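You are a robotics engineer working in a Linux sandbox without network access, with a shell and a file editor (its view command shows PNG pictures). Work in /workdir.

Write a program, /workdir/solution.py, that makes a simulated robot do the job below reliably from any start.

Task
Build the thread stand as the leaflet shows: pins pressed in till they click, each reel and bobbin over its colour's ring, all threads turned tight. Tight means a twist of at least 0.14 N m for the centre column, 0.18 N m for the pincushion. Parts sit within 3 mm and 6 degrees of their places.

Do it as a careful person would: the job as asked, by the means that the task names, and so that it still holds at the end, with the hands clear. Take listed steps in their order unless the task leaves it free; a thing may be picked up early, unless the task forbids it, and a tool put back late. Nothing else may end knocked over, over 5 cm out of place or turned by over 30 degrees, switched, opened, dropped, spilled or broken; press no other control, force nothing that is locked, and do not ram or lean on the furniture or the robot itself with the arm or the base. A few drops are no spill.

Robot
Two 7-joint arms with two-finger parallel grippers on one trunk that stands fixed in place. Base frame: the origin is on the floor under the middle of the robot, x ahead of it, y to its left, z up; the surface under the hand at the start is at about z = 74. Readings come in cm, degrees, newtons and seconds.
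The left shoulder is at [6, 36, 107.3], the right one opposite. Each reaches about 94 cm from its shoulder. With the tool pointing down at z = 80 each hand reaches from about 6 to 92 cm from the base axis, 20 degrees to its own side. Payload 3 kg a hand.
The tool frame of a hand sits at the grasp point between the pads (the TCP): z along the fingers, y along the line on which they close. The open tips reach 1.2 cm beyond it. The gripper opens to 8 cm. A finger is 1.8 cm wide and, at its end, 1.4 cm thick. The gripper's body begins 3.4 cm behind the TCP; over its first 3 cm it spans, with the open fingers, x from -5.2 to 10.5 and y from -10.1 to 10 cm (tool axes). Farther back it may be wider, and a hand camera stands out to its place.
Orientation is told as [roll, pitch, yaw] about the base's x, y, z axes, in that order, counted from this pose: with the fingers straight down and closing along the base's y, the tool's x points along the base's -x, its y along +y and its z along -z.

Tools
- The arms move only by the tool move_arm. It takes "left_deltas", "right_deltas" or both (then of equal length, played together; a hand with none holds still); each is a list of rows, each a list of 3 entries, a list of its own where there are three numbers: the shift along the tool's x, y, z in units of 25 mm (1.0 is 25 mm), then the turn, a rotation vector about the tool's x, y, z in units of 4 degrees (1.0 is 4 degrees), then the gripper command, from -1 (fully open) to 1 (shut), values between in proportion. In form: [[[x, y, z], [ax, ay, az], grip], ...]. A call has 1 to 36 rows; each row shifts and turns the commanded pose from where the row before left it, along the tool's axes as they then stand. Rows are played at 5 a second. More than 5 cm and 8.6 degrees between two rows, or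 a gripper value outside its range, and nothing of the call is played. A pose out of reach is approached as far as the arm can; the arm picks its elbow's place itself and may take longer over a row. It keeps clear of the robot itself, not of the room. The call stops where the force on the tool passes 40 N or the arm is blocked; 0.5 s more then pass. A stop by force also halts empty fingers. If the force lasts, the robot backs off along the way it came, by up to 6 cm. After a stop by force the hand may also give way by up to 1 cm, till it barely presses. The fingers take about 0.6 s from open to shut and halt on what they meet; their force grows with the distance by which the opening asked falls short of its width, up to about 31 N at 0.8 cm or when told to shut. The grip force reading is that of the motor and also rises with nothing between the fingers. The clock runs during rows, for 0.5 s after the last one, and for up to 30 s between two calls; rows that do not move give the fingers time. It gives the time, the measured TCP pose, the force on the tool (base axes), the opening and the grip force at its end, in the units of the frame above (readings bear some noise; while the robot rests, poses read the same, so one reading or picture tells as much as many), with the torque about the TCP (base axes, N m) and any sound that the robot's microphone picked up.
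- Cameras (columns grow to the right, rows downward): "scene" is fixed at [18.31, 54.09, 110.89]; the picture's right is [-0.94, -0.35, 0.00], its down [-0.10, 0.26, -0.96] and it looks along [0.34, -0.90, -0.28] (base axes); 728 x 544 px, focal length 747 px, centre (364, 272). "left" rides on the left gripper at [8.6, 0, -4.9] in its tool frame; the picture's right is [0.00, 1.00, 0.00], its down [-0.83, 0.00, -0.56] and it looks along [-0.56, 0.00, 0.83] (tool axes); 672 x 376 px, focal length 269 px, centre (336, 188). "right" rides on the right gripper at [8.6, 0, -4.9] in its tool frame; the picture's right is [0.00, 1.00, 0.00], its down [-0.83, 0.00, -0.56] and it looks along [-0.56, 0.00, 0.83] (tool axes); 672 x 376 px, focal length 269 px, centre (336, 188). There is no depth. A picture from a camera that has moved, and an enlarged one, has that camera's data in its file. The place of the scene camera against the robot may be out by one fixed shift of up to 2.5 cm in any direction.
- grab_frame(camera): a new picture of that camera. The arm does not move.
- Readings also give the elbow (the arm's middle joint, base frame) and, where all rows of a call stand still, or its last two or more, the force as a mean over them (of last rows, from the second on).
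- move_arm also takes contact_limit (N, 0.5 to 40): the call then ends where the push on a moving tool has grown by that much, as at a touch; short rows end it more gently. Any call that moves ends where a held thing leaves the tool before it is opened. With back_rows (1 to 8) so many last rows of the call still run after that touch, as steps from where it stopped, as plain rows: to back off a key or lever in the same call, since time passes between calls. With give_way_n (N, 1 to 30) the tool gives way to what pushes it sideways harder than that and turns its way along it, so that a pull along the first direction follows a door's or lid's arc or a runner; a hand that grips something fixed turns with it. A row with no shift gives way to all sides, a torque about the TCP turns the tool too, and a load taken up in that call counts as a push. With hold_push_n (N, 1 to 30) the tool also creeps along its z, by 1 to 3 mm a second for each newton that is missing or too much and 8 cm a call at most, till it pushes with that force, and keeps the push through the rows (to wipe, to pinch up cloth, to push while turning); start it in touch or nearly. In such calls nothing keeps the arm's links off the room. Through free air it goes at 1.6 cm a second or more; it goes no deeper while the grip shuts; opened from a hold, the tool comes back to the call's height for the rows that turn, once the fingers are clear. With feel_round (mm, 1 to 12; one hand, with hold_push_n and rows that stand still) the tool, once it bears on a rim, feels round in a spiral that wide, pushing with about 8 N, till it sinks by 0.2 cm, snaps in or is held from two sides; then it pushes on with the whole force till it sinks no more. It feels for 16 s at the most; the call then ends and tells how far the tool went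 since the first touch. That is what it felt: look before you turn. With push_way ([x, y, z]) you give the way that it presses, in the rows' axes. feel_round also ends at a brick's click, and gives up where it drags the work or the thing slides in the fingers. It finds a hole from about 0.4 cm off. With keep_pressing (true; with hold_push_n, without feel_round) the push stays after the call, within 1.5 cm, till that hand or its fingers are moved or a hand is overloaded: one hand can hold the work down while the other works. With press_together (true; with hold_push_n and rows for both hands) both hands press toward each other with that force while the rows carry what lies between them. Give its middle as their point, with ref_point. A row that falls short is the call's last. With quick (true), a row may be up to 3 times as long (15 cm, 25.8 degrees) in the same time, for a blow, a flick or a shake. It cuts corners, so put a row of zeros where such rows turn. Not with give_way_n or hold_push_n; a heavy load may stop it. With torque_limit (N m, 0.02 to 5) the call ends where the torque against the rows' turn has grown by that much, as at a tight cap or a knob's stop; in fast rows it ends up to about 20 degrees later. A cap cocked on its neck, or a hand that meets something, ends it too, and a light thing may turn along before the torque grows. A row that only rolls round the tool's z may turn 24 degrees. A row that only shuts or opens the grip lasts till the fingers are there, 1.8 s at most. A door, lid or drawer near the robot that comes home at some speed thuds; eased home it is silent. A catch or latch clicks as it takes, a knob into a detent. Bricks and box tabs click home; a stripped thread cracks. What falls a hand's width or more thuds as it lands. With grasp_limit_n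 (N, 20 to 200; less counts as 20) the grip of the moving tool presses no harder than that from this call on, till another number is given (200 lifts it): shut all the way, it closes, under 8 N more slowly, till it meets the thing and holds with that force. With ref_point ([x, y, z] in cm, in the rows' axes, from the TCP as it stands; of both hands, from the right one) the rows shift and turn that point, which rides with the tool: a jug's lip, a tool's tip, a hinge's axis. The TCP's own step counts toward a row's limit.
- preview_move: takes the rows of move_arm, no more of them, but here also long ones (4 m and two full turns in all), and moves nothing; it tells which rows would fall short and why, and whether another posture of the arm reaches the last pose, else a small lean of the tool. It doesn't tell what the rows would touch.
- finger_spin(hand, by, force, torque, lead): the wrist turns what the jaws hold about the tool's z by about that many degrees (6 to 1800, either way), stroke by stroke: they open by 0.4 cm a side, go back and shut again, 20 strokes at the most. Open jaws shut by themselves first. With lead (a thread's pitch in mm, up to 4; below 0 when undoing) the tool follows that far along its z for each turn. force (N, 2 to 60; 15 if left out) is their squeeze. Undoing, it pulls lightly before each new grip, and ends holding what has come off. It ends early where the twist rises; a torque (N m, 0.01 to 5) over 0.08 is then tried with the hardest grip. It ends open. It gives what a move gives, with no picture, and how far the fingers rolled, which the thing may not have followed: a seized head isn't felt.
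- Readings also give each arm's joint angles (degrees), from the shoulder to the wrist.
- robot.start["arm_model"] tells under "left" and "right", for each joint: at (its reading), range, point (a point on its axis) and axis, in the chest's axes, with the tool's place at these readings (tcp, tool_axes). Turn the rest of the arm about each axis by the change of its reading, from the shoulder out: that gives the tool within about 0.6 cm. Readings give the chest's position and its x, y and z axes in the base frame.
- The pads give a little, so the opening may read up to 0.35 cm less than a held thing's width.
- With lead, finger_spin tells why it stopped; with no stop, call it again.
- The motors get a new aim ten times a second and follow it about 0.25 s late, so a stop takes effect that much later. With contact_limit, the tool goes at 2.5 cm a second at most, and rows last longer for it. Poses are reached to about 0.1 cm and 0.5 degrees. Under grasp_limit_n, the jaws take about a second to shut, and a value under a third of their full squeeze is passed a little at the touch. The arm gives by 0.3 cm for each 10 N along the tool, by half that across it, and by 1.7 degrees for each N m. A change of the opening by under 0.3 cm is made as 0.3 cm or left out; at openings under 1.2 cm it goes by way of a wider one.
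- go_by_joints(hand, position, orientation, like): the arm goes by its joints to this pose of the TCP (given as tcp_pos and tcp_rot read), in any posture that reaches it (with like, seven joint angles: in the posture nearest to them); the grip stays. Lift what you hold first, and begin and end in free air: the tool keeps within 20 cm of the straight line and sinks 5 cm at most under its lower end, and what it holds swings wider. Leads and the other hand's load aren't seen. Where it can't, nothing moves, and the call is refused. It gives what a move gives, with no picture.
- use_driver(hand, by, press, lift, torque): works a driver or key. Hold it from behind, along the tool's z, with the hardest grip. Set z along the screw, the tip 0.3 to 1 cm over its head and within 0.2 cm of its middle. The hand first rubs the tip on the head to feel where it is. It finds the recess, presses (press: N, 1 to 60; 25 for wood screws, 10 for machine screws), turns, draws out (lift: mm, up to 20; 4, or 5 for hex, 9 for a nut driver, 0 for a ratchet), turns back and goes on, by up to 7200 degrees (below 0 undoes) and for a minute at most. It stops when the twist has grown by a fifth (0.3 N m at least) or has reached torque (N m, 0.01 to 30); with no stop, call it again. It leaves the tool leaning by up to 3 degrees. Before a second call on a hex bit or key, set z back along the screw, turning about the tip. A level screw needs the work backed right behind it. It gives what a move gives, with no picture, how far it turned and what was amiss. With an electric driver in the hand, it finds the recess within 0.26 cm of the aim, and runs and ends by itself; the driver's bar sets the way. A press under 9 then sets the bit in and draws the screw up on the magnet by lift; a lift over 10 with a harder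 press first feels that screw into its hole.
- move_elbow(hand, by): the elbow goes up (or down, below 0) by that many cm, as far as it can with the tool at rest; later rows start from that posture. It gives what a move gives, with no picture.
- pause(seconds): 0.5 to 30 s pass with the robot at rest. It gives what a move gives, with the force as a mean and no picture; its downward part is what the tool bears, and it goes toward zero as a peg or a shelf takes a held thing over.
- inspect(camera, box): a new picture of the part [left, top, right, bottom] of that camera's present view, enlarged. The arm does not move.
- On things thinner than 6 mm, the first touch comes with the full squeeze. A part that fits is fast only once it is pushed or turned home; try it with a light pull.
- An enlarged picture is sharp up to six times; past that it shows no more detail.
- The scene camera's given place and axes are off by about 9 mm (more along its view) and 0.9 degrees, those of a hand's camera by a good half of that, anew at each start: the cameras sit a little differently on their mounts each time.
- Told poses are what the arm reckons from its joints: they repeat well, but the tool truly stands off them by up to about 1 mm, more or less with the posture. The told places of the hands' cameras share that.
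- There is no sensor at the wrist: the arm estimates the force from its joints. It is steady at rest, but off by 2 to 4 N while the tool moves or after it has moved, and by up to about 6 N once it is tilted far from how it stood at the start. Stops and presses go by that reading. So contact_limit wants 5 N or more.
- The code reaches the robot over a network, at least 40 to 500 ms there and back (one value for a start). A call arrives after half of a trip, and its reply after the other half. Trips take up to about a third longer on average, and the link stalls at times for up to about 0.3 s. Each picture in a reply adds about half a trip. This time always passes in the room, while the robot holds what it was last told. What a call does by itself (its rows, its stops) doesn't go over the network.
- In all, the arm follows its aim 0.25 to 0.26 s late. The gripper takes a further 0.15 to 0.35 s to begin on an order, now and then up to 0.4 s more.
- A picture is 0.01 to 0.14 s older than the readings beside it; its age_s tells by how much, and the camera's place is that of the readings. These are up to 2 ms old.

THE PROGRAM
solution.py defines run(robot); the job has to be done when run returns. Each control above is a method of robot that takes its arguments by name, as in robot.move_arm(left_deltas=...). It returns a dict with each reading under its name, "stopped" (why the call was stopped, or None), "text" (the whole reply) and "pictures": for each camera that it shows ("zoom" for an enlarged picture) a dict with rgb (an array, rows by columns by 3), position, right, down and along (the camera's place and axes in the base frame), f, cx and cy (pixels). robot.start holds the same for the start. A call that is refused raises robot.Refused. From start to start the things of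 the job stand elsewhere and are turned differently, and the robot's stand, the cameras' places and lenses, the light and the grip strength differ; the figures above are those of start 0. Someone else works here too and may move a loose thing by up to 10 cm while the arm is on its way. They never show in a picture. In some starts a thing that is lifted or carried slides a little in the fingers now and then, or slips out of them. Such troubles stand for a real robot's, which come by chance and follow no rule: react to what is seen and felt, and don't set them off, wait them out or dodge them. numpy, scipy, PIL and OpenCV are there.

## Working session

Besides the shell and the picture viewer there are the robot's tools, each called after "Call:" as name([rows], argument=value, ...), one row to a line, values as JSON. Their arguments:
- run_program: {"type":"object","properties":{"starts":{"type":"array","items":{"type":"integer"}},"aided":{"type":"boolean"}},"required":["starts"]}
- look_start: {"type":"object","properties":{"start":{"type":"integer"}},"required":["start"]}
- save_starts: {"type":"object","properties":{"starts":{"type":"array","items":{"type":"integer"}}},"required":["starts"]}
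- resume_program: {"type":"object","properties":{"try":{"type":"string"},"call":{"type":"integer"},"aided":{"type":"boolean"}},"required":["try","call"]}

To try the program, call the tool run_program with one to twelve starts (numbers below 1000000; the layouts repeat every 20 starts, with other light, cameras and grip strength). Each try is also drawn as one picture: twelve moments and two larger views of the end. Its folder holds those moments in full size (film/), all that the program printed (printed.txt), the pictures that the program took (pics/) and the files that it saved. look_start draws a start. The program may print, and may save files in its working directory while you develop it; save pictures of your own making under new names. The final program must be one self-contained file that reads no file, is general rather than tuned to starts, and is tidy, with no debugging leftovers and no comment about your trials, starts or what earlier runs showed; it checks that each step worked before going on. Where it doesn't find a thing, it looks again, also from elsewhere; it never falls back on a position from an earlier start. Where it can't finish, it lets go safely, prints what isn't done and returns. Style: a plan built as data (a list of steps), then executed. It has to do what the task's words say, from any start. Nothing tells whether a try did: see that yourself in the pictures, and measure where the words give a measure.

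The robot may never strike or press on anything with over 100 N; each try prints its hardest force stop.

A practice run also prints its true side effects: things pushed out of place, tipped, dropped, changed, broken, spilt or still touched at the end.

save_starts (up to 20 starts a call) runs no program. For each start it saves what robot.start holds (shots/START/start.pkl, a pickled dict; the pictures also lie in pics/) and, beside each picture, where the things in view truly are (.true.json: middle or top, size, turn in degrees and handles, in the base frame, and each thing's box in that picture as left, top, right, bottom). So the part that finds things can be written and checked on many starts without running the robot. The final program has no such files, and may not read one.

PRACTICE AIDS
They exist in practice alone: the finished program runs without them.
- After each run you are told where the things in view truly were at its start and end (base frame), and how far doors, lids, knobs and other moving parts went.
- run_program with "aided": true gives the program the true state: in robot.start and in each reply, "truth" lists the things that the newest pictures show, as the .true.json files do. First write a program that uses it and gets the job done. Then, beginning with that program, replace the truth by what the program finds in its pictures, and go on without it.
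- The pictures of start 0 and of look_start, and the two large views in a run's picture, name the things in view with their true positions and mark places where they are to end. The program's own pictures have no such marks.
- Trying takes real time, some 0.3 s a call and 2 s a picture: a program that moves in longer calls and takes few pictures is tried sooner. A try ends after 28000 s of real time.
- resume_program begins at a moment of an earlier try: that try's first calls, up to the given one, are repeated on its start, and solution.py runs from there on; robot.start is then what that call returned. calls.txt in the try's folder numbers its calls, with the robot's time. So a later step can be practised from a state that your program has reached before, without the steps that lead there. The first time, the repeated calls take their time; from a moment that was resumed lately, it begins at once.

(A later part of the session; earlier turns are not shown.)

```bash
cd /workdir; cat src/10_shapes.py
```

```text
"""Builds the thread stand: column, pins, reels, bobbins, thimble, dish and pincushion.

Lengths are in cm and angles in degrees. Every part is found by fitting its known shape to the
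pictures of a hand camera, which is first calibrated on the rings of the stand's base. Grips and
paths are planned against what was found. PLAN, near the end, lists the leaflet's steps.
"""
from collections import namedtuple
from dataclasses import dataclass, replace
from itertools import chain, product

import cv2
import numpy as np
from scipy.ndimage import map_coordinates
from scipy.optimize import least_squares
from scipy.spatial import Delaunay, cKDTree
from scipy.spatial.transform import Rotation

TABLE = 74.0
UP = np.array([0.0, 0.0, 1.0])
LEVEL = np.array([1.0, 1.0, 0.0])


class Trouble(Exception):
    """Something did not work out as planned; it may be worth another try."""


class Slipped(Trouble):
    """A part is no longer between the fingers; it is given as it was last held."""

    def __init__(self, part):
        super().__init__(f"the {part.name} slipped out of the fingers")
        self.part = part


# ---------------------------------------------------------------- geometry

def length(vector):
    return np.linalg.norm(vector, axis=-1)


def unit(vector):
    return vector / (length(vector)[..., None] + 1e-12)


def dot(first, second):
    return (first * second).sum(-1)


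def spin(rotation_vector):
    return Rotation.from_rotvec(np.radians(rotation_vector)).as_matrix()


def spin_of(rotation):
    return np.degrees(Rotation.from_matrix(np.array(rotation)).as_rotvec())


def turn(axis, degrees):
    """The rotation (or a stack of them) about the x, y or z axis."""
    return spin(np.asarray(degrees, float)[..., None] * np.eye(3)["xyz".index(axis)])


def angle_between(first, second):
    return np.degrees(np.arccos(np.clip(dot(unit(first), unit(second)), -1, 1)))


def angle_about(axis, first, second):
    return np.degrees(np.arctan2(dot(axis, np.cross(first, second)), dot(first, second)))


def bearing(vector):
    return np.degrees(np.arctan2(vector[..., 1], vector[..., 0]))


def wrapped(degrees, middle=0):
    return (degrees - middle + 180) % 360 - 180 + middle


def ramp(value, low, high):
    return np.clip((value - low) / (high - low), 0, 1)


def spread(low, high, spacing):
    return np.linspace(low, high, int(np.ceil((high - low) / spacing)) + 1)


def lattice(*axes):
    return np.stack(np.meshgrid(*axes, indexing="ij"), -1).reshape(-1, len(axes))


def circle(radius, height, count):
    angles = (np.arange(count) + 0.5) * 2 * np.pi / count
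    return np.stack([radius * np.cos(angles), radius * np.sin(angles), np.full(count, float(height))], 1)


def box_skin(box, spacing):
    """Points on the sides and the top of a box, given as its ranges in x, y and z."""
    points = lattice(*(spread(low, high, spacing) for low, high in box))
    low, high = np.array(box).T
    return points[np.isclose(points, high).any(1) | np.isclose(points[:, :2], low[:2]).any(1)]


class Pose:
    """A place with an orientation, or a whole array of them."""

    def __init__(self, origin=(0, 0, 0), frame=np.eye(3)):
        origin, frame = np.asarray(origin, float), np.asarray(frame, float)
        count = np.broadcast_shapes(origin.shape[:-1], frame.shape[:-2])
        self.origin, self.frame = np.broadcast_to(origin, count + (3,)), np.broadcast_to(frame, count + (3, 3))
        self.axis, self.height = self.frame[..., 2], self.origin[..., 2]

    def __len__(self):
        return len(self.origin)

    def __getitem__(self, index):
        return Pose(self.origin[index], self.frame[index])

    def __matmul__(self, other):
        return Pose(self.at(other.origin), self.frame @ other.frame)

    def at(self, local):
        return self.origin + np.einsum("...ij,...j->...i", self.frame, local)

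    def inverse(self):
        back = self.frame.swapaxes(-1, -2)
        return Pose(-np.einsum("...ij,...j->...i", back, self.origin), back)

    def shifted(self, by):
        return Pose(self.origin + by, self.frame)

    def raised(self, by):
        return self.shifted(np.asarray(by)[..., None] * UP)

    def turned(self, rotation, about):
        return Pose(about, rotation) @ self.shifted(-about)


def standing(pose):
    return pose.axis[..., 2] > 0.95


def joined(poses):
    poses = list(poses)
    return Pose(np.concatenate([pose.origin.reshape(-1, 3) for pose in poses]),
                np.concatenate([pose.frame.reshape(-1, 3, 3) for pose in poses]))


# ---------------------------------------------------------------- shapes

# What a camera sees of a shape: points on its edges, and spots on faces of a known colour.
Marks = namedtuple("Marks", "points tangents weights spots colours")


class Solid:
    """A shape that is known by points on its surface, about that spacing apart."""

    def __init__(self, skin, spacing):
        self.skin, self.spacing = skin, spacing
        self.middle = (skin.min(0) + skin.max(0)) / 2
        self.size = length(skin - self.middle).max()


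class Turned(Solid):
    """A solid of revolution about z, standing on z = 0.

    The outline runs up the outside as (radius, height, whether the face that follows has the colour).
    """

    def __init__(self, colour, outline, reversible=False):
        self.colour, self.reversible = colour, reversible
        self.corners, self.painted = np.array(outline, float)[:, :2], np.array(outline)[:, 2] > 0
        self.radius, self.height = self.corners.max(0)
        self.hub_height = self.corners[self.corners[:, 0] < 1, 1].max()
        sides = np.roll(self.corners, -1, 0) - self.corners
        self.normals = unit(sides[:, ::-1] * [1, -1])
        section = np.zeros((int(self.height * 50) + 4, int(self.radius * 50) + 4), np.uint8)
        cv2.fillPoly(section, [np.round(self.corners * 50 + [0, 1]).astype(np.int32)], 1)
        self.section, self.known = cv2.erode(section, np.ones((3, 3), np.uint8)), {}
        skin = np.vstack([circle(r, z, 4 * int(r * 3) + 4) for start, side in zip(self.corners, sides)
                          for r, z in start + np.outer(spread(0, length(side), 0.5), unit(side))])
        super().__init__(skin[np.unique(np.round(skin / 0.25), axis=0, return_index=True)[1]], 0.55)
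        self.middle = self.height / 2 * UP
        leans = turn("y", np.arange(80, 100, 0.5))
        self.lying = leans[((self.skin.mean(0) - self.skin) @ leans[:, 2].T).max(0).argmin()]

    def hides(self, points, eye):
        """Whether the solid itself stands between its points and the eye."""
        rays = points[:, None] + unit(eye - points)[:, None] * np.arange(0.08, 2 * self.size, 0.06)[:, None]
        rows = np.clip(np.round(rays[..., 2] * 50 + 1), 0, len(self.section) - 1)
        columns = np.clip(np.round(length(rays[..., :2]) * 50), 0, self.section.shape[1] - 1)
        return self.section[rows.astype(int), columns.astype(int)].any(1)

    def facing(self, face, points, eye):
        return dot(self.normals[face, 0] * unit(points * LEVEL) + self.normals[face, 1] * UP, unit(eye - points))

    def edges(self, eye, spacing):
        """Rims and side lines as seen from an eye in the x-z plane, each as points, tangents and weights."""
        for face, (start, end) in enumerate(zip(self.corners, np.roll(self.corners, -1, 0))):
            if start[0] > 0:
                rim = circle(*start, int(2 * np.pi * start[0] / spacing) + 6)
                before, after = self.facing(face - 1, rim, eye) > 0, self.facing(face, rim, eye) > 0
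                crease = 0.4 * (self.normals[face - 1] @ self.normals[face] < 0.75)
                inner = 1.0 if self.painted[face - 1] != self.painted[face] else crease
                yield rim, unit(np.cross(UP, rim)), np.where(before != after, 1.0, (before & after) * inner)
            outward, upward = self.normals[face]
            grazing = (start[0] * outward - upward * (eye[2] - start[1])) / (outward * eye[0] + 1e-9)
            count = int(length(end - start) / spacing + 0.5)
            if abs(grazing) < 1 and start[0] + end[0] > 0 and count:
                stations = start + np.outer((np.arange(count) + 0.5) / count, end - start)
                for sign in (1, -1):
                    plane = np.array([[grazing, sign * np.sqrt(1 - grazing ** 2), 0], UP])
                    yield stations @ plane, np.tile(unit((end - start) @ plane), (count, 1)), np.ones(count)

    def spots(self, eye):
        """A dozen points, spread evenly over what the eye sees of the coloured faces."""
        places, areas = [np.zeros((0, 3))], [np.zeros(0)]
        for face in np.flatnonzero(self.painted):
            start, end = self.corners[face], self.corners[(face + 1) % len(self.corners)]
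            count = int(length(end - start) / 0.6) + 1
            for station in start + np.outer((np.arange(count) + 0.5) / count, end - start):
                places.append(circle(*station, 23))
                cosine = self.facing(face, places[-1], eye)
                areas.append(station[0] * length(end - start) / count * cosine * (cosine > 0.3))
        places = np.vstack(places)
        total = np.cumsum(np.concatenate(areas) * ~self.hides(places, eye))
        return places[np.searchsorted(total, (np.arange(12) + 0.5) / 12 * total[-1])] if total.any() else places[:0]

    def marks_from(self, eye, spacing):
        points, tangents, weights = map(np.concatenate, zip(*self.edges(eye, spacing)))
        keep = np.flatnonzero(weights)
        keep, spots = keep[~self.hides(points[keep], eye)], self.spots(eye)
        return Marks(points[keep], tangents[keep], weights[keep], spots, np.full(len(spots), self.colour, object))

    def marks(self, pose, eye, spacing):
        """The marks that the eye sees at this pose, in the pose's own axes."""
        eye = pose.inverse().at(eye)
        back = turn("z", -bearing(eye))
        marks = self.marks_from(back @ eye, spacing)
        return marks._replace(points=marks.points @ back, tangents=marks.tangents @ back, spots=marks.spots @ back)

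    def grouped_marks(self, poses, eye):
        """For many poses: (indices, frames, marks) for each group that is seen from about the same side."""
        eyes = poses.inverse().at(eye) - self.middle
        frames = poses.frame @ turn("z", bearing(eyes))
        codes = (np.minimum(angle_between(eyes, UP), 179) // 7.5
                 + 100 * np.round(2 * np.log2(np.maximum(length(eyes), 2 * self.size)))).astype(int)
        for code in np.unique(codes):
            if code not in self.known:
                offset = turn("y", (code % 100 + 0.5) * 7.5) @ UP * 2 ** (code // 100 / 2)
                self.known[code] = self.marks_from(self.middle + offset, max(0.2, 0.18 * np.sqrt(self.radius * self.size)))
            members = np.flatnonzero(codes == code)
            yield members, frames[members], self.known[code]


class Board(Solid):
    """A shape that is found by the flat pattern on its face."""

    def __init__(self, strokes, spots, skin, spacing):
        super().__init__(skin, spacing)
        points = np.vstack([stroke[1:-1] for stroke in strokes])
        tangents = np.vstack([unit(stroke[2:] - stroke[:-2]) for stroke in strokes])
        places, colours = zip(*spots)
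        self.pattern = Marks(points, tangents, np.ones(len(points)), np.array(places, float), np.array(colours, object))

    def marks(self, pose, eye, spacing):
        return self.pattern

    def grouped_marks(self, poses, eye):
        yield np.arange(len(poses)), poses.frame, self.pattern


def line(start, end, spacing):
    return np.linspace(start, end, int(length(np.subtract(end, start)) / spacing) + 3)


def loop(centre, radius, count):
    return (np.array(centre) + circle(radius, 0, count))[np.arange(-1, count + 1) % count]


def reel_shape(colour):
    return Turned(colour, [(0.43, 0, 0), (0.87, 0, 1), (1.36, 0, 0), (1.6, 0, 0), (1.6, 0.3, 0), (1.54, 0.3, 1),
                           (1.54, 3.9, 0), (1.6, 3.9, 0), (1.6, 4.2, 0), (1.36, 4.2, 1), (0.87, 4.2, 0), (0.43, 4.2, 0)],
                  reversible=True)


def bobbin_shape(colour):
    return Turned(colour, [(0.41, 0, 0), (0.57, 0, 1), (0.9, 0, 0), (1.05, 0, 0), (1.05, 0.08, 0), (0.98, 0.08, 1),
                           (0.98, 1.1, 0), (1.05, 1.1, 0), (1.05, 1.18, 0), (0.9, 1.18, 1), (0.57, 1.18, 0), (0.41, 1.18, 0)],
                  reversible=True)


COLUMN = Turned("wood", [(0, 1, 0), (0.45, 1, 0), (0.45, 0, 1), (1.6, 0, 1), (1.6, 0.8, 1), (1.2, 1.5, 1), (1.2, 7, 1),
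                         (1.6, 7.7, 1), (1.6, 8.5, 1), (0.4, 8.5, 0), (0.4, 10.05, 0), (0.3, 10.2, 0), (0, 10.2, 0)])
PIN = Turned("grey", [(0, 0, 0), (0.2, 0, 0), (0.25, 0.06, 0), (0.25, 1, 0), (0.8, 1, 0), (0.8, 1.3, 1),
                      (0.25, 1.3, 1), (0.25, 7.2, 0), (0.08, 7.6, 0), (0, 7.6, 0)])
THIMBLE = Turned("brass", [(0, 2, 0), (0.6, 1.8, 0), (0.76, 0, 1), (0.9, 0, 1), (0.9, 0.2, 1), (0.73, 1.85, 1),
                           (0.5, 2.2, 1), (0, 2.2, 0)])
DISH = Turned("walnut", [(0.46, 0, 1), (4.4, 0, 1), (4.8, 0.45, 1), (4.8, 1.8, 1), (4.4, 1.8, 1), (4.4, 0.8, 1),
                         (4.0, 0.5, 1), (0.46, 0.5, 0)])
CUSHION = Turned("pink", [(0, 1, 0), (0.45, 1, 0), (0.45, 0, 0), (1.4, 0, 0), (1.4, 1.6, 0), (2.1, 2, 0), (2.1, 3.1, 0),
                          (1.9, 3.1, 1), (2.05, 3.7, 1), (1.8, 4.4, 1), (1.15, 4.9, 1), (0, 5, 0)])
STUD = Turned(None, [(0, 0, 0), (0.4, 0, 0), (0.4, 1.25, 0), (0.3, 1.4, 0), (0, 1.4, 0)])
PEG = Turned("wood", [(0, 0, 1), (0.58, 0, 1), (0.58, 1.1, 1), (0.4, 1.5, 1), (0, 1.5, 0)])

# Places on the base and on the pin rack, in their own frames, whose origins lie on the table.
DECK = 2.2
RINGS = {"green": (6.2, -3.6), "blue": (6.2, 3.6), "yellow": (-6.2, 3.6), "red": (-6.2, -3.6)}
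CENTRE, PEG_PLACE = (0, 0), (0, -4.7)
RACK_TOP = 1.6
RACK_HOLES = [(0, y) for y in (-7.5, -2.5, 2.5, 7.5)]
PIN_FOOT = 1.0


def base_shape():
    strokes = [loop((*place, DECK), radius, count) for place in RINGS.values() for radius, count in ((2.15, 41), (1.19, 23))]
    spots = [(spot + (*place, 0), colour) for colour, place in RINGS.items() for spot in circle(1.7, DECK, 4)]
    skin = box_skin(((-9.5, 9.5), (-6.6, 6.6), (0, DECK)), 0.8)
    return Board(strokes, spots, skin[length(np.maximum(np.abs(skin[:, :2]) - [7.3, 4.4], 0)) < 2.5], 0.8)


def rack_shape():
    strokes = [loop((*hole, RACK_TOP + 0.3), 0.8, 11) for hole in RACK_HOLES]
    strokes += [line((x, -9.4, RACK_TOP), (x, 9.4, RACK_TOP), 0.8) for x in (-1.5, 1.5)]
    strokes += [line((-1.4, y, RACK_TOP), (1.4, y, RACK_TOP), 0.4) for y in (-9.5, 9.5)]
    spots = [((x, y, RACK_TOP), "wood") for x in (-0.9, 0.9) for y in (-9, -5, 0, 5, 9)]
    return Board(strokes, spots, box_skin(((-1.5, 1.5), (-9.5, 9.5), (0, RACK_TOP)), 0.8), 0.8)


def leaflet_shape():
    """The leaning leaflet; its origin is under the middle of its lower edge, and x points behind it."""
    def at(across, up):
        return np.array([up * np.sin(np.radians(30)), across, up * np.cos(np.radians(30))])

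    strokes = [line(at(-20.5, up), at(20.5, up), 1.2) for up in (0.8, 1.6, 10.3, 19)]
    strokes += [line(at(across, 1.6), at(across, 20), 0.8) for across in (-21, -20, 0, 20, 21)]
    strokes += [line(at(across, 2.5), at(across, 8.2), 0.5) for across in (-14.8, -5)]
    spots = [(at(across, up), "grey") for across in (-18, -2, 2, 18) for up in (2.5, 7)]
    spots += [(at(across, 5.3), "walnut") for across in (-14, -13, -7, -6)]
    return Board(strokes, spots, np.array([at(*place) for place in lattice(spread(-21, 21, 1), spread(0, 30.5, 1))]), 1)


BASE, RACK, LEAFLET = base_shape(), rack_shape(), leaflet_shape()

# The next job on the bench begins beyond the rack's left end: flat things first, then tall ones.
NEXT_JOB = Solid(np.vstack([box_skin(((-18, 6), (17.5, 28), (0, 2.6)), 1.5), box_skin(((-18, 8), (28, 45), (0, 16)), 1.5),
                            box_skin(((24, 40), (18, 45), (0, 27)), 1.5)]), 1.5)


@dataclass(frozen=True, eq=False)
class Thing:
    """A shape at a pose; the pose is None while the thing's whereabouts are unknown."""
    name: str
    shape: Solid
    pose: Pose = None

    @property
    def centre(self):
        return self.pose.at(self.shape.middle)

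    @property
    def skin(self):
        return self.pose.at(self.shape.skin)

    def posed(self, pose):
        return replace(self, pose=pose)
```

```bash
cd /workdir; cat src/20_vision.py
```

```text
# ---------------------------------------------------------------- pictures

# Colour: middle and half width of its hues, and the range of its saturation.
PAINT = {"red": (4, 11, 0.42, 1), "yellow": (48, 9, 0.52, 1), "green": (118, 42, 0.24, 1),
         "blue": (230, 25, 0.22, 1), "pink": (334, 18, 0.33, 1), "brass": (38, 7, 0.70, 1),
         "wood": (34, 8, 0.36, 0.70), "walnut": (19, 8, 0.40, 0.85), "grey": (0, 180, 0, 0.27)}
TABLE_TINT = np.array([1.13, 1.0, 0.76])

# How well a pose matches the pictures, in its edges and in its colours, and how much of it they show.
# Edges count in full only where ENOUGH of them are shown.
Match = namedtuple("Match", "edges colour shown")
ENOUGH = 0.7


class Picture:
    """One picture with its camera, corrected by the mount's error (a shift and a turn in camera axes)."""

    def __init__(self, shot, mount, balance, fingers):
        self.raw, self.fingers = np.asarray(shot["rgb"], np.uint8), fingers
        self.size = np.array(self.raw.shape[1::-1])
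        axes = np.column_stack([shot["right"], shot["down"], shot["along"]])
        self.told = Pose(shot["position"], Rotation.from_matrix(axes).as_matrix())
        self.focal, self.centre = shot["f"], np.array([shot["cx"], shot["cy"]]) - 0.5
        self.remount(mount)
        self.rebalance(balance)
        self.cover([])

    def remount(self, mount):
        camera = self.told @ Pose(mount[:3], spin(mount[3:]))
        self.eye, self.axes = camera.origin, camera.frame

    def rebalance(self, balance):
        self.rgb, self.cache = cv2.GaussianBlur(self.raw * np.float32(balance), (0, 0), 0.7), {}

    def project(self, points):
        local = (points - self.eye) @ self.axes
        return self.centre + self.focal * local[..., :2] / np.maximum(local[..., 2:], 0.5), local[..., 2]

    def cover(self, things):
        """Notes, at half size, how far off the surfaces are that hide whatever lies behind them."""
        self.layers, self.nearest = {None: np.full(self.size[::-1] // 2 + 1, np.inf, np.float32)}, {}
        for thing in [*things, self.fingers]:
            pixels, depths = self.project(thing.skin)
            widths = thing.shape.spacing * self.focal / np.maximum(depths, 2)
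            near = (depths > 2) & (np.abs(pixels - self.size / 2) < self.size / 2 + widths[:, None] / 2).all(1)
            if near.any():
                layer = self.layers[None].copy()
                columns, rows = (np.clip(pixels[near], 0, self.size) / 2).astype(int).T
                np.minimum.at(layer, (rows, columns), depths[near] + thing.shape.spacing)
                width = int(np.percentile(widths[near], 90) / 4) * 2 + 3
                self.layers[thing.name] = cv2.erode(layer, np.ones((width, width), np.uint8))

    def cells(self, pixels, depths, name):
        """The flat indices of these pixels, and whether a point of the named thing can be seen there."""
        if name not in self.nearest:
            nearest = np.min([layer for key, layer in self.layers.items() if key != name], 0)
            self.nearest = {name: nearest.repeat(2, 0).repeat(2, 1)[:self.size[1], :self.size[0]].ravel()}
        across, down = pixels[..., 0], pixels[..., 1]
        inside = (across > 2) & (down > 2) & (across < self.size[0] - 3) & (down < self.size[1] - 3) & (depths > 1)
        index = ((down + 0.5).astype(np.int32) * int(self.size[0]) + (across + 0.5).astype(np.int32)) * inside
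        return index, inside & (depths < self.nearest[name][index])

    def shows(self, points, name):
        return self.cells(*self.project(points), name)[1]

    def likeness(self, colour):
        """How much each pixel looks like the colour, from 0 to 1."""
        if colour not in self.cache:
            hue, saturation, value = cv2.split(cv2.cvtColor(self.rgb / 255, cv2.COLOR_RGB2HSV))
            middle, width, low, high = PAINT[colour]
            self.cache[colour] = np.float16(ramp(np.abs(wrapped(hue - middle)), width + 6, width) * ramp(value, 0.03, 0.08)
                                            * ramp(saturation, low - 0.12, low) * ramp(saturation, high + 0.12, high)).ravel()
        return self.cache[colour]

    def grain(self, blur):
        """The direction of the edge at each pixel as a doubled angle; its length tells how clear the edge is."""
        level = round(2 * np.log2(max(blur, 0.7)))
        if level not in self.cache:
            sigma = 2 ** (level / 2)
            red, green, blue = cv2.split(np.log(cv2.GaussianBlur(self.rgb, (0, 0), 0.5 * sigma) + 20))
            channels = cv2.merge([(red + green + blue) / 3, 2 * (red - green), 1.5 * (green - blue)])
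            across, down = (cv2.Scharr(channels, -1, *order, scale=1 / 32) for order in ((1, 0), (0, 1)))
            xx, yy, xy = (cv2.GaussianBlur(dot(a, b), (0, 0), 0.8 * sigma)
                          for a, b in ((across, across), (down, down), (across, down)))
            energy = xx + yy + 4 * np.median(xx + yy) + (0.012 / sigma) ** 2
            self.cache[level] = np.float16([(yy - xx) / energy, -2 * xy / energy]).reshape(2, -1)
        return self.cache[level]

    def nearest_edges(self, pixels, normals, reach):
        """For each pixel, the offset along its normal to the strongest edge within reach, and how clear that is."""
        offsets = np.arange(-np.ceil(reach) - 1.5, np.ceil(reach) + 1.6, 0.5)
        places = pixels[:, None] + normals[:, None] * offsets[:, None]
        tangents = (normals[:, ::-1] * [1, -1])[:, None]
        profile = np.mean([[map_coordinates(channel, (places + side * tangents).T[::-1], order=1, mode="nearest")
                            for channel in cv2.split(self.rgb)] for side in (-1, 0, 1)], 0).T
        strength, offsets = length(profile[:, 4:] - profile[:, :-4]), offsets[3:-3]
        left, peak, right = strength[:, :-2], strength[:, 1:-1], strength[:, 2:]
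        worth = peak * ((peak >= left) & (peak > right)) / (1 + (offsets / reach) ** 2)
        best = np.arange(len(pixels)), worth.argmax(1)
        shift = 0.25 * (left[best] - right[best]) / np.minimum(left[best] - 2 * peak[best] + right[best], -1e-6)
        return offsets[best[1]] + np.clip(shift, -0.5, 0.5), ramp(worth[best], 2, 12)


def rate(thing, poses, pictures, coarseness, most=400):
    """The Match of the thing at each pose, using at most so many of its edge points."""
    shape, sums = thing.shape, np.zeros((4, len(poses)))
    centres = poses.at(shape.middle)
    for picture in pictures:
        pixels, depths = picture.project(centres)
        margin = picture.focal * shape.size / np.maximum(depths[:, None], 1)
        near = np.flatnonzero((depths > 3) & ((pixels > -margin) & (pixels < picture.size + margin)).all(1))
        if len(near):
            cosine, sine = np.float32(picture.grain(0.35 * coarseness * picture.focal / np.median(depths[near])))
        for first in range(0, len(near), 200000 // most):
            chunk = near[first:first + 200000 // most]
            for members, frames, marks in shape.grouped_marks(poses[chunk], picture.eye):
                rows, some = chunk[members], slice(None, None, len(marks.points) // most + 1)
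                into = np.float32(frames.swapaxes(1, 2) @ picture.axes)
                start = np.float32((poses.origin[rows] - picture.eye) @ picture.axes)[:, None]
                local = np.float32(np.vstack([marks.spots, marks.points[some]])) @ into + start
                flat = local[..., :2] / np.maximum(local[..., 2:], 0.5)
                index, seen = picture.cells(np.float32(picture.centre) + picture.focal * flat, local[..., 2], thing.name)
                count = len(marks.spots)
                for spot, colour in enumerate(marks.colours):
                    sums[0, rows] += picture.likeness(colour)[index[:, spot]] * seen[:, spot] / count
                    sums[1, rows] += seen[:, spot] / count
                index, seen, tangents = index[:, count:], seen[:, count:], np.float32(marks.tangents[some]) @ into
                dx, dy = np.moveaxis(tangents[..., :2] - flat[:, count:] * tangents[..., 2:], -1, 0)
                agree = ((dx * dx - dy * dy) * cosine[index] + 2 * dx * dy * sine[index]) / (dx * dx + dy * dy + 1e-6)
                weights = marks.weights[some] / marks.weights[some].sum()
                sums[2, rows] += (agree * seen) @ weights
                sums[3, rows] += seen @ weights
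    if shape is PIN:
        sums[:2, standing(poses)] = 0  # Upright steel mirrors the table, so its colour tells nothing.
    if shape is DISH:
        sums[0] = 0.5 * (sums[0] + sums[1])  # Its varnish may mirror a lamp.
    return Match(sums[2] / np.maximum(sums[3], min(ENOUGH * len(pictures) ** 0.7, 2)), (sums[0] + 0.05) / (sums[1] + 0.05), sums[3])


def judge(thing, pictures):
    return Match(*(value[0] for value in rate(thing, thing.pose[None], pictures, 0.1)))


def merit(match):
    return match.edges * (0.3 + 0.7 * match.colour)


def edge_misses(thing, picture, reach):
    """Pairs the thing's edges with those in the picture; gives a function that measures the misses at any pose."""
    scale = picture.focal / max(length(thing.centre - picture.eye), 4)
    marks = thing.shape.marks(thing.pose, picture.eye, np.clip(4 / scale, 0.08, 0.3))
    seen = picture.shows(thing.pose.at(marks.points), thing.name)
    points = marks.points[seen]
    pixels = picture.project(thing.pose.at(points))[0]
    tangents = picture.project(thing.pose.at(points + 0.01 * marks.tangents[seen]))[0] - pixels
    normals, reach = unit(tangents[:, ::-1] * [1, -1]), max(1.5, reach * scale)
    offsets, clear = picture.nearest_edges(pixels, normals, reach)
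    goals, weights = pixels + normals * offsets[:, None], np.sqrt(clear * marks.weights[seen])

    def misses(pose):
        miss = dot(picture.project(pose.at(points))[0] - goals, normals) / max(0.5, 0.3 * reach)
        return weights * np.sign(miss) * np.sqrt(np.log1p(miss * miss))

    return misses


def ways(shifts, turns=(0, 0, 0), frame=np.eye(3)):
    """The motions, along and about the frame's axes, that a fit may make; each is as large as is to be expected."""
    rows = np.diag(np.concatenate([shifts, turns]).astype(float))
    return (rows.reshape(6, 2, 3) @ frame.T).reshape(6, 6)[rows.any(1)]


def nudge(thing, motion):
    """The pose that shifts the thing, and turns it about its centre, by this motion."""
    return Pose(thing.centre + motion[:3], spin(motion[3:])) @ Pose(-thing.centre)


def fit(thing, pictures, freedom, reaches=(0.25, 0.12, 0.06), riders=()):
    """The thing, moved in the ways of its freedom till its edges and its riders' lie on those in the pictures."""
    amounts = np.zeros(len(freedom))
    for reach in reaches:
        motion = nudge(thing, amounts @ freedom)
        pairs = [(member.pose, edge_misses(member.posed(motion @ member.pose), picture, reach))
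                 for member in (thing, *riders) for picture in pictures]

        def all_misses(trial):
            moved = nudge(thing, trial @ freedom)
            return np.concatenate([trial] + [misses(moved @ pose) for pose, misses in pairs])

        amounts = least_squares(all_misses, amounts, max_nfev=12).x
    return thing.posed(nudge(thing, amounts @ freedom) @ thing.pose)


def climb(thing, poses, pictures, coarseness, freedom):
    """The poses after a few steps each, in the ways of the freedom, towards a better match."""
    def stepped(motions):
        return poses.turned(spin(motions[..., 3:]), poses.at(thing.shape.middle)).shifted(motions[..., :3])

    for size in (0.7, 0.5, 0.3):
        steps = freedom * size * coarseness / freedom[:, :3].max()
        merits = np.array([merit(rate(thing, stepped(step), pictures, (0.4 + size) * coarseness, 100))
                           for step in (0 * steps[0], *steps, *-steps)])
        ahead, behind = np.split(merits[1:] - merits[0], 2)
        amounts = (ahead - behind) / np.maximum(-2 * (ahead + behind), np.abs(ahead - behind) + 0.01)
        poses = stepped(amounts.T @ steps)
    return poses


def search(thing, batches, pictures, coarseness, freedom, finalists=4):
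    """The thing at the best pose of all the batches, refined, with its merit; the poses lie about that coarseness apart."""
    def best_of(poses, keep, blur, most):
        if len(poses) <= keep:
            return poses
        return poses[np.argsort(-merit(rate(thing, poses, pictures, blur * coarseness, most)))[:keep]]

    poses = joined(best_of(batch, 1500, 1.5, 12) for batch in batches)
    poses = best_of(best_of(poses, 3000, 1.3, 30), 200, 1, 100)
    if not len(poses):
        return thing, 0.0
    if len(freedom) > 4:
        poses, coarseness = climb(thing, poses, pictures, coarseness, freedom), 0.6 * coarseness
    merits, centres = merit(rate(thing, poses, pictures, coarseness)), poses.at(thing.shape.middle)
    results = [(thing, 0.0)]
    while len(results) <= finalists and merits.max() > max(0.1, 0.5 * max(score for _, score in results)):
        best = merits.argmax()
        rough = thing.posed(poses[best])
        showing = [picture for picture in pictures if picture.shows(rough.skin, thing.name).any()]
        found = fit(rough, showing, freedom, (coarseness, 0.5 * coarseness, 0.2 * coarseness, 0.05))
        results.append((found, merit(judge(found, pictures))))
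        alike = np.einsum("nij,ij->n", poses.frame, poses.frame[best]) > 2.6
        merits[alike & (length(centres - centres[best]) < max(2.5 * coarseness, 0.7))] = 0
    return max(results, key=lambda result: result[1])


def resting(shape, places, frames, floor):
    """Poses with each frame, and the shape's middle over each place, that rest on a floor of this height."""
    frames = np.reshape(frames, (-1, 3, 3))
    offsets = -(frames @ shape.middle)
    offsets[:, 2] = floor - (shape.skin @ frames[:, 2].T).min(0)
    origins = np.column_stack([places, np.zeros(len(places))])[:, None] + offsets
    return Pose(origins.reshape(-1, 3), np.tile(frames, (len(places), 1, 1)))


def around(centre, reach, spacing):
    places = lattice(*[spread(-reach, reach, spacing)] * 2)
    return centre[:2] + places[length(places) <= reach]


def calibrate(base, pictures):
    """The mount error of the camera that took these pictures of the base, and the base where it truly is."""
    rings = [(*place, DECK) for place in RINGS.values()]
    freedom = ways((2, 2, 0.02), (0, 0, 20))
    sightings = []
    for picture in pictures:
        poses = [resting(BASE, around(base.centre, 3.5, 0.4), base.pose.frame @ turn("z", [-4, 0, 4]), TABLE + rise)
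                 for rise in (-1.4, -0.7, 0, 0.7, 1.4)]
        seen, score = search(base, poses, [picture], 0.5, ways((0.5, 0.5, 0.5), (0, 0, 5)), finalists=2)
        if score > 0.3:
            sightings.append((picture, picture.project(seen.pose.at(rings))[0]))
    if len(sightings) < 3:
        raise Trouble("too few pictures show the base's rings")

    def apply(trial):
        for picture in pictures:
            picture.remount(0.5 * trial[:6])
        return nudge(base, trial[6:] @ freedom) @ base.pose

    def ring_misses(trial):
        centres = apply(trial).at(rings)
        return np.concatenate([trial] + [(picture.project(centres)[0] - pixels).ravel() for picture, pixels in sightings])

    values = least_squares(ring_misses, np.zeros(10), loss="soft_l1").x
    for reach in (0.25, 0.12, 0.06):
        moved = base.posed(apply(values))
        pairs = [edge_misses(moved, picture, reach) for picture, _ in sightings]

        def all_misses(trial):
            pose = apply(trial)
            return np.concatenate([trial] + [0.5 * misses(pose) for misses in pairs])

        values = least_squares(all_misses, values, max_nfev=20).x
    return 0.5 * values[:6], base.posed(apply(values))


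def colour_balance(base, pictures):
    """The gains for red, green and blue that take the camera's cast out of the table round the base."""
    points = np.vstack([circle(radius, TABLE, 60) for radius in (13, 15, 17)]) + base.centre * LEVEL
    samples = []
    for picture in pictures:
        index, seen = picture.cells(*picture.project(points), "table")
        samples.append(picture.raw.reshape(-1, 3)[index[seen]] + 1.0)
    samples = np.vstack(samples)
    return np.clip(TABLE_TINT / np.median(samples / samples[:, 1:2], 0), 0.85, 1.18)
```

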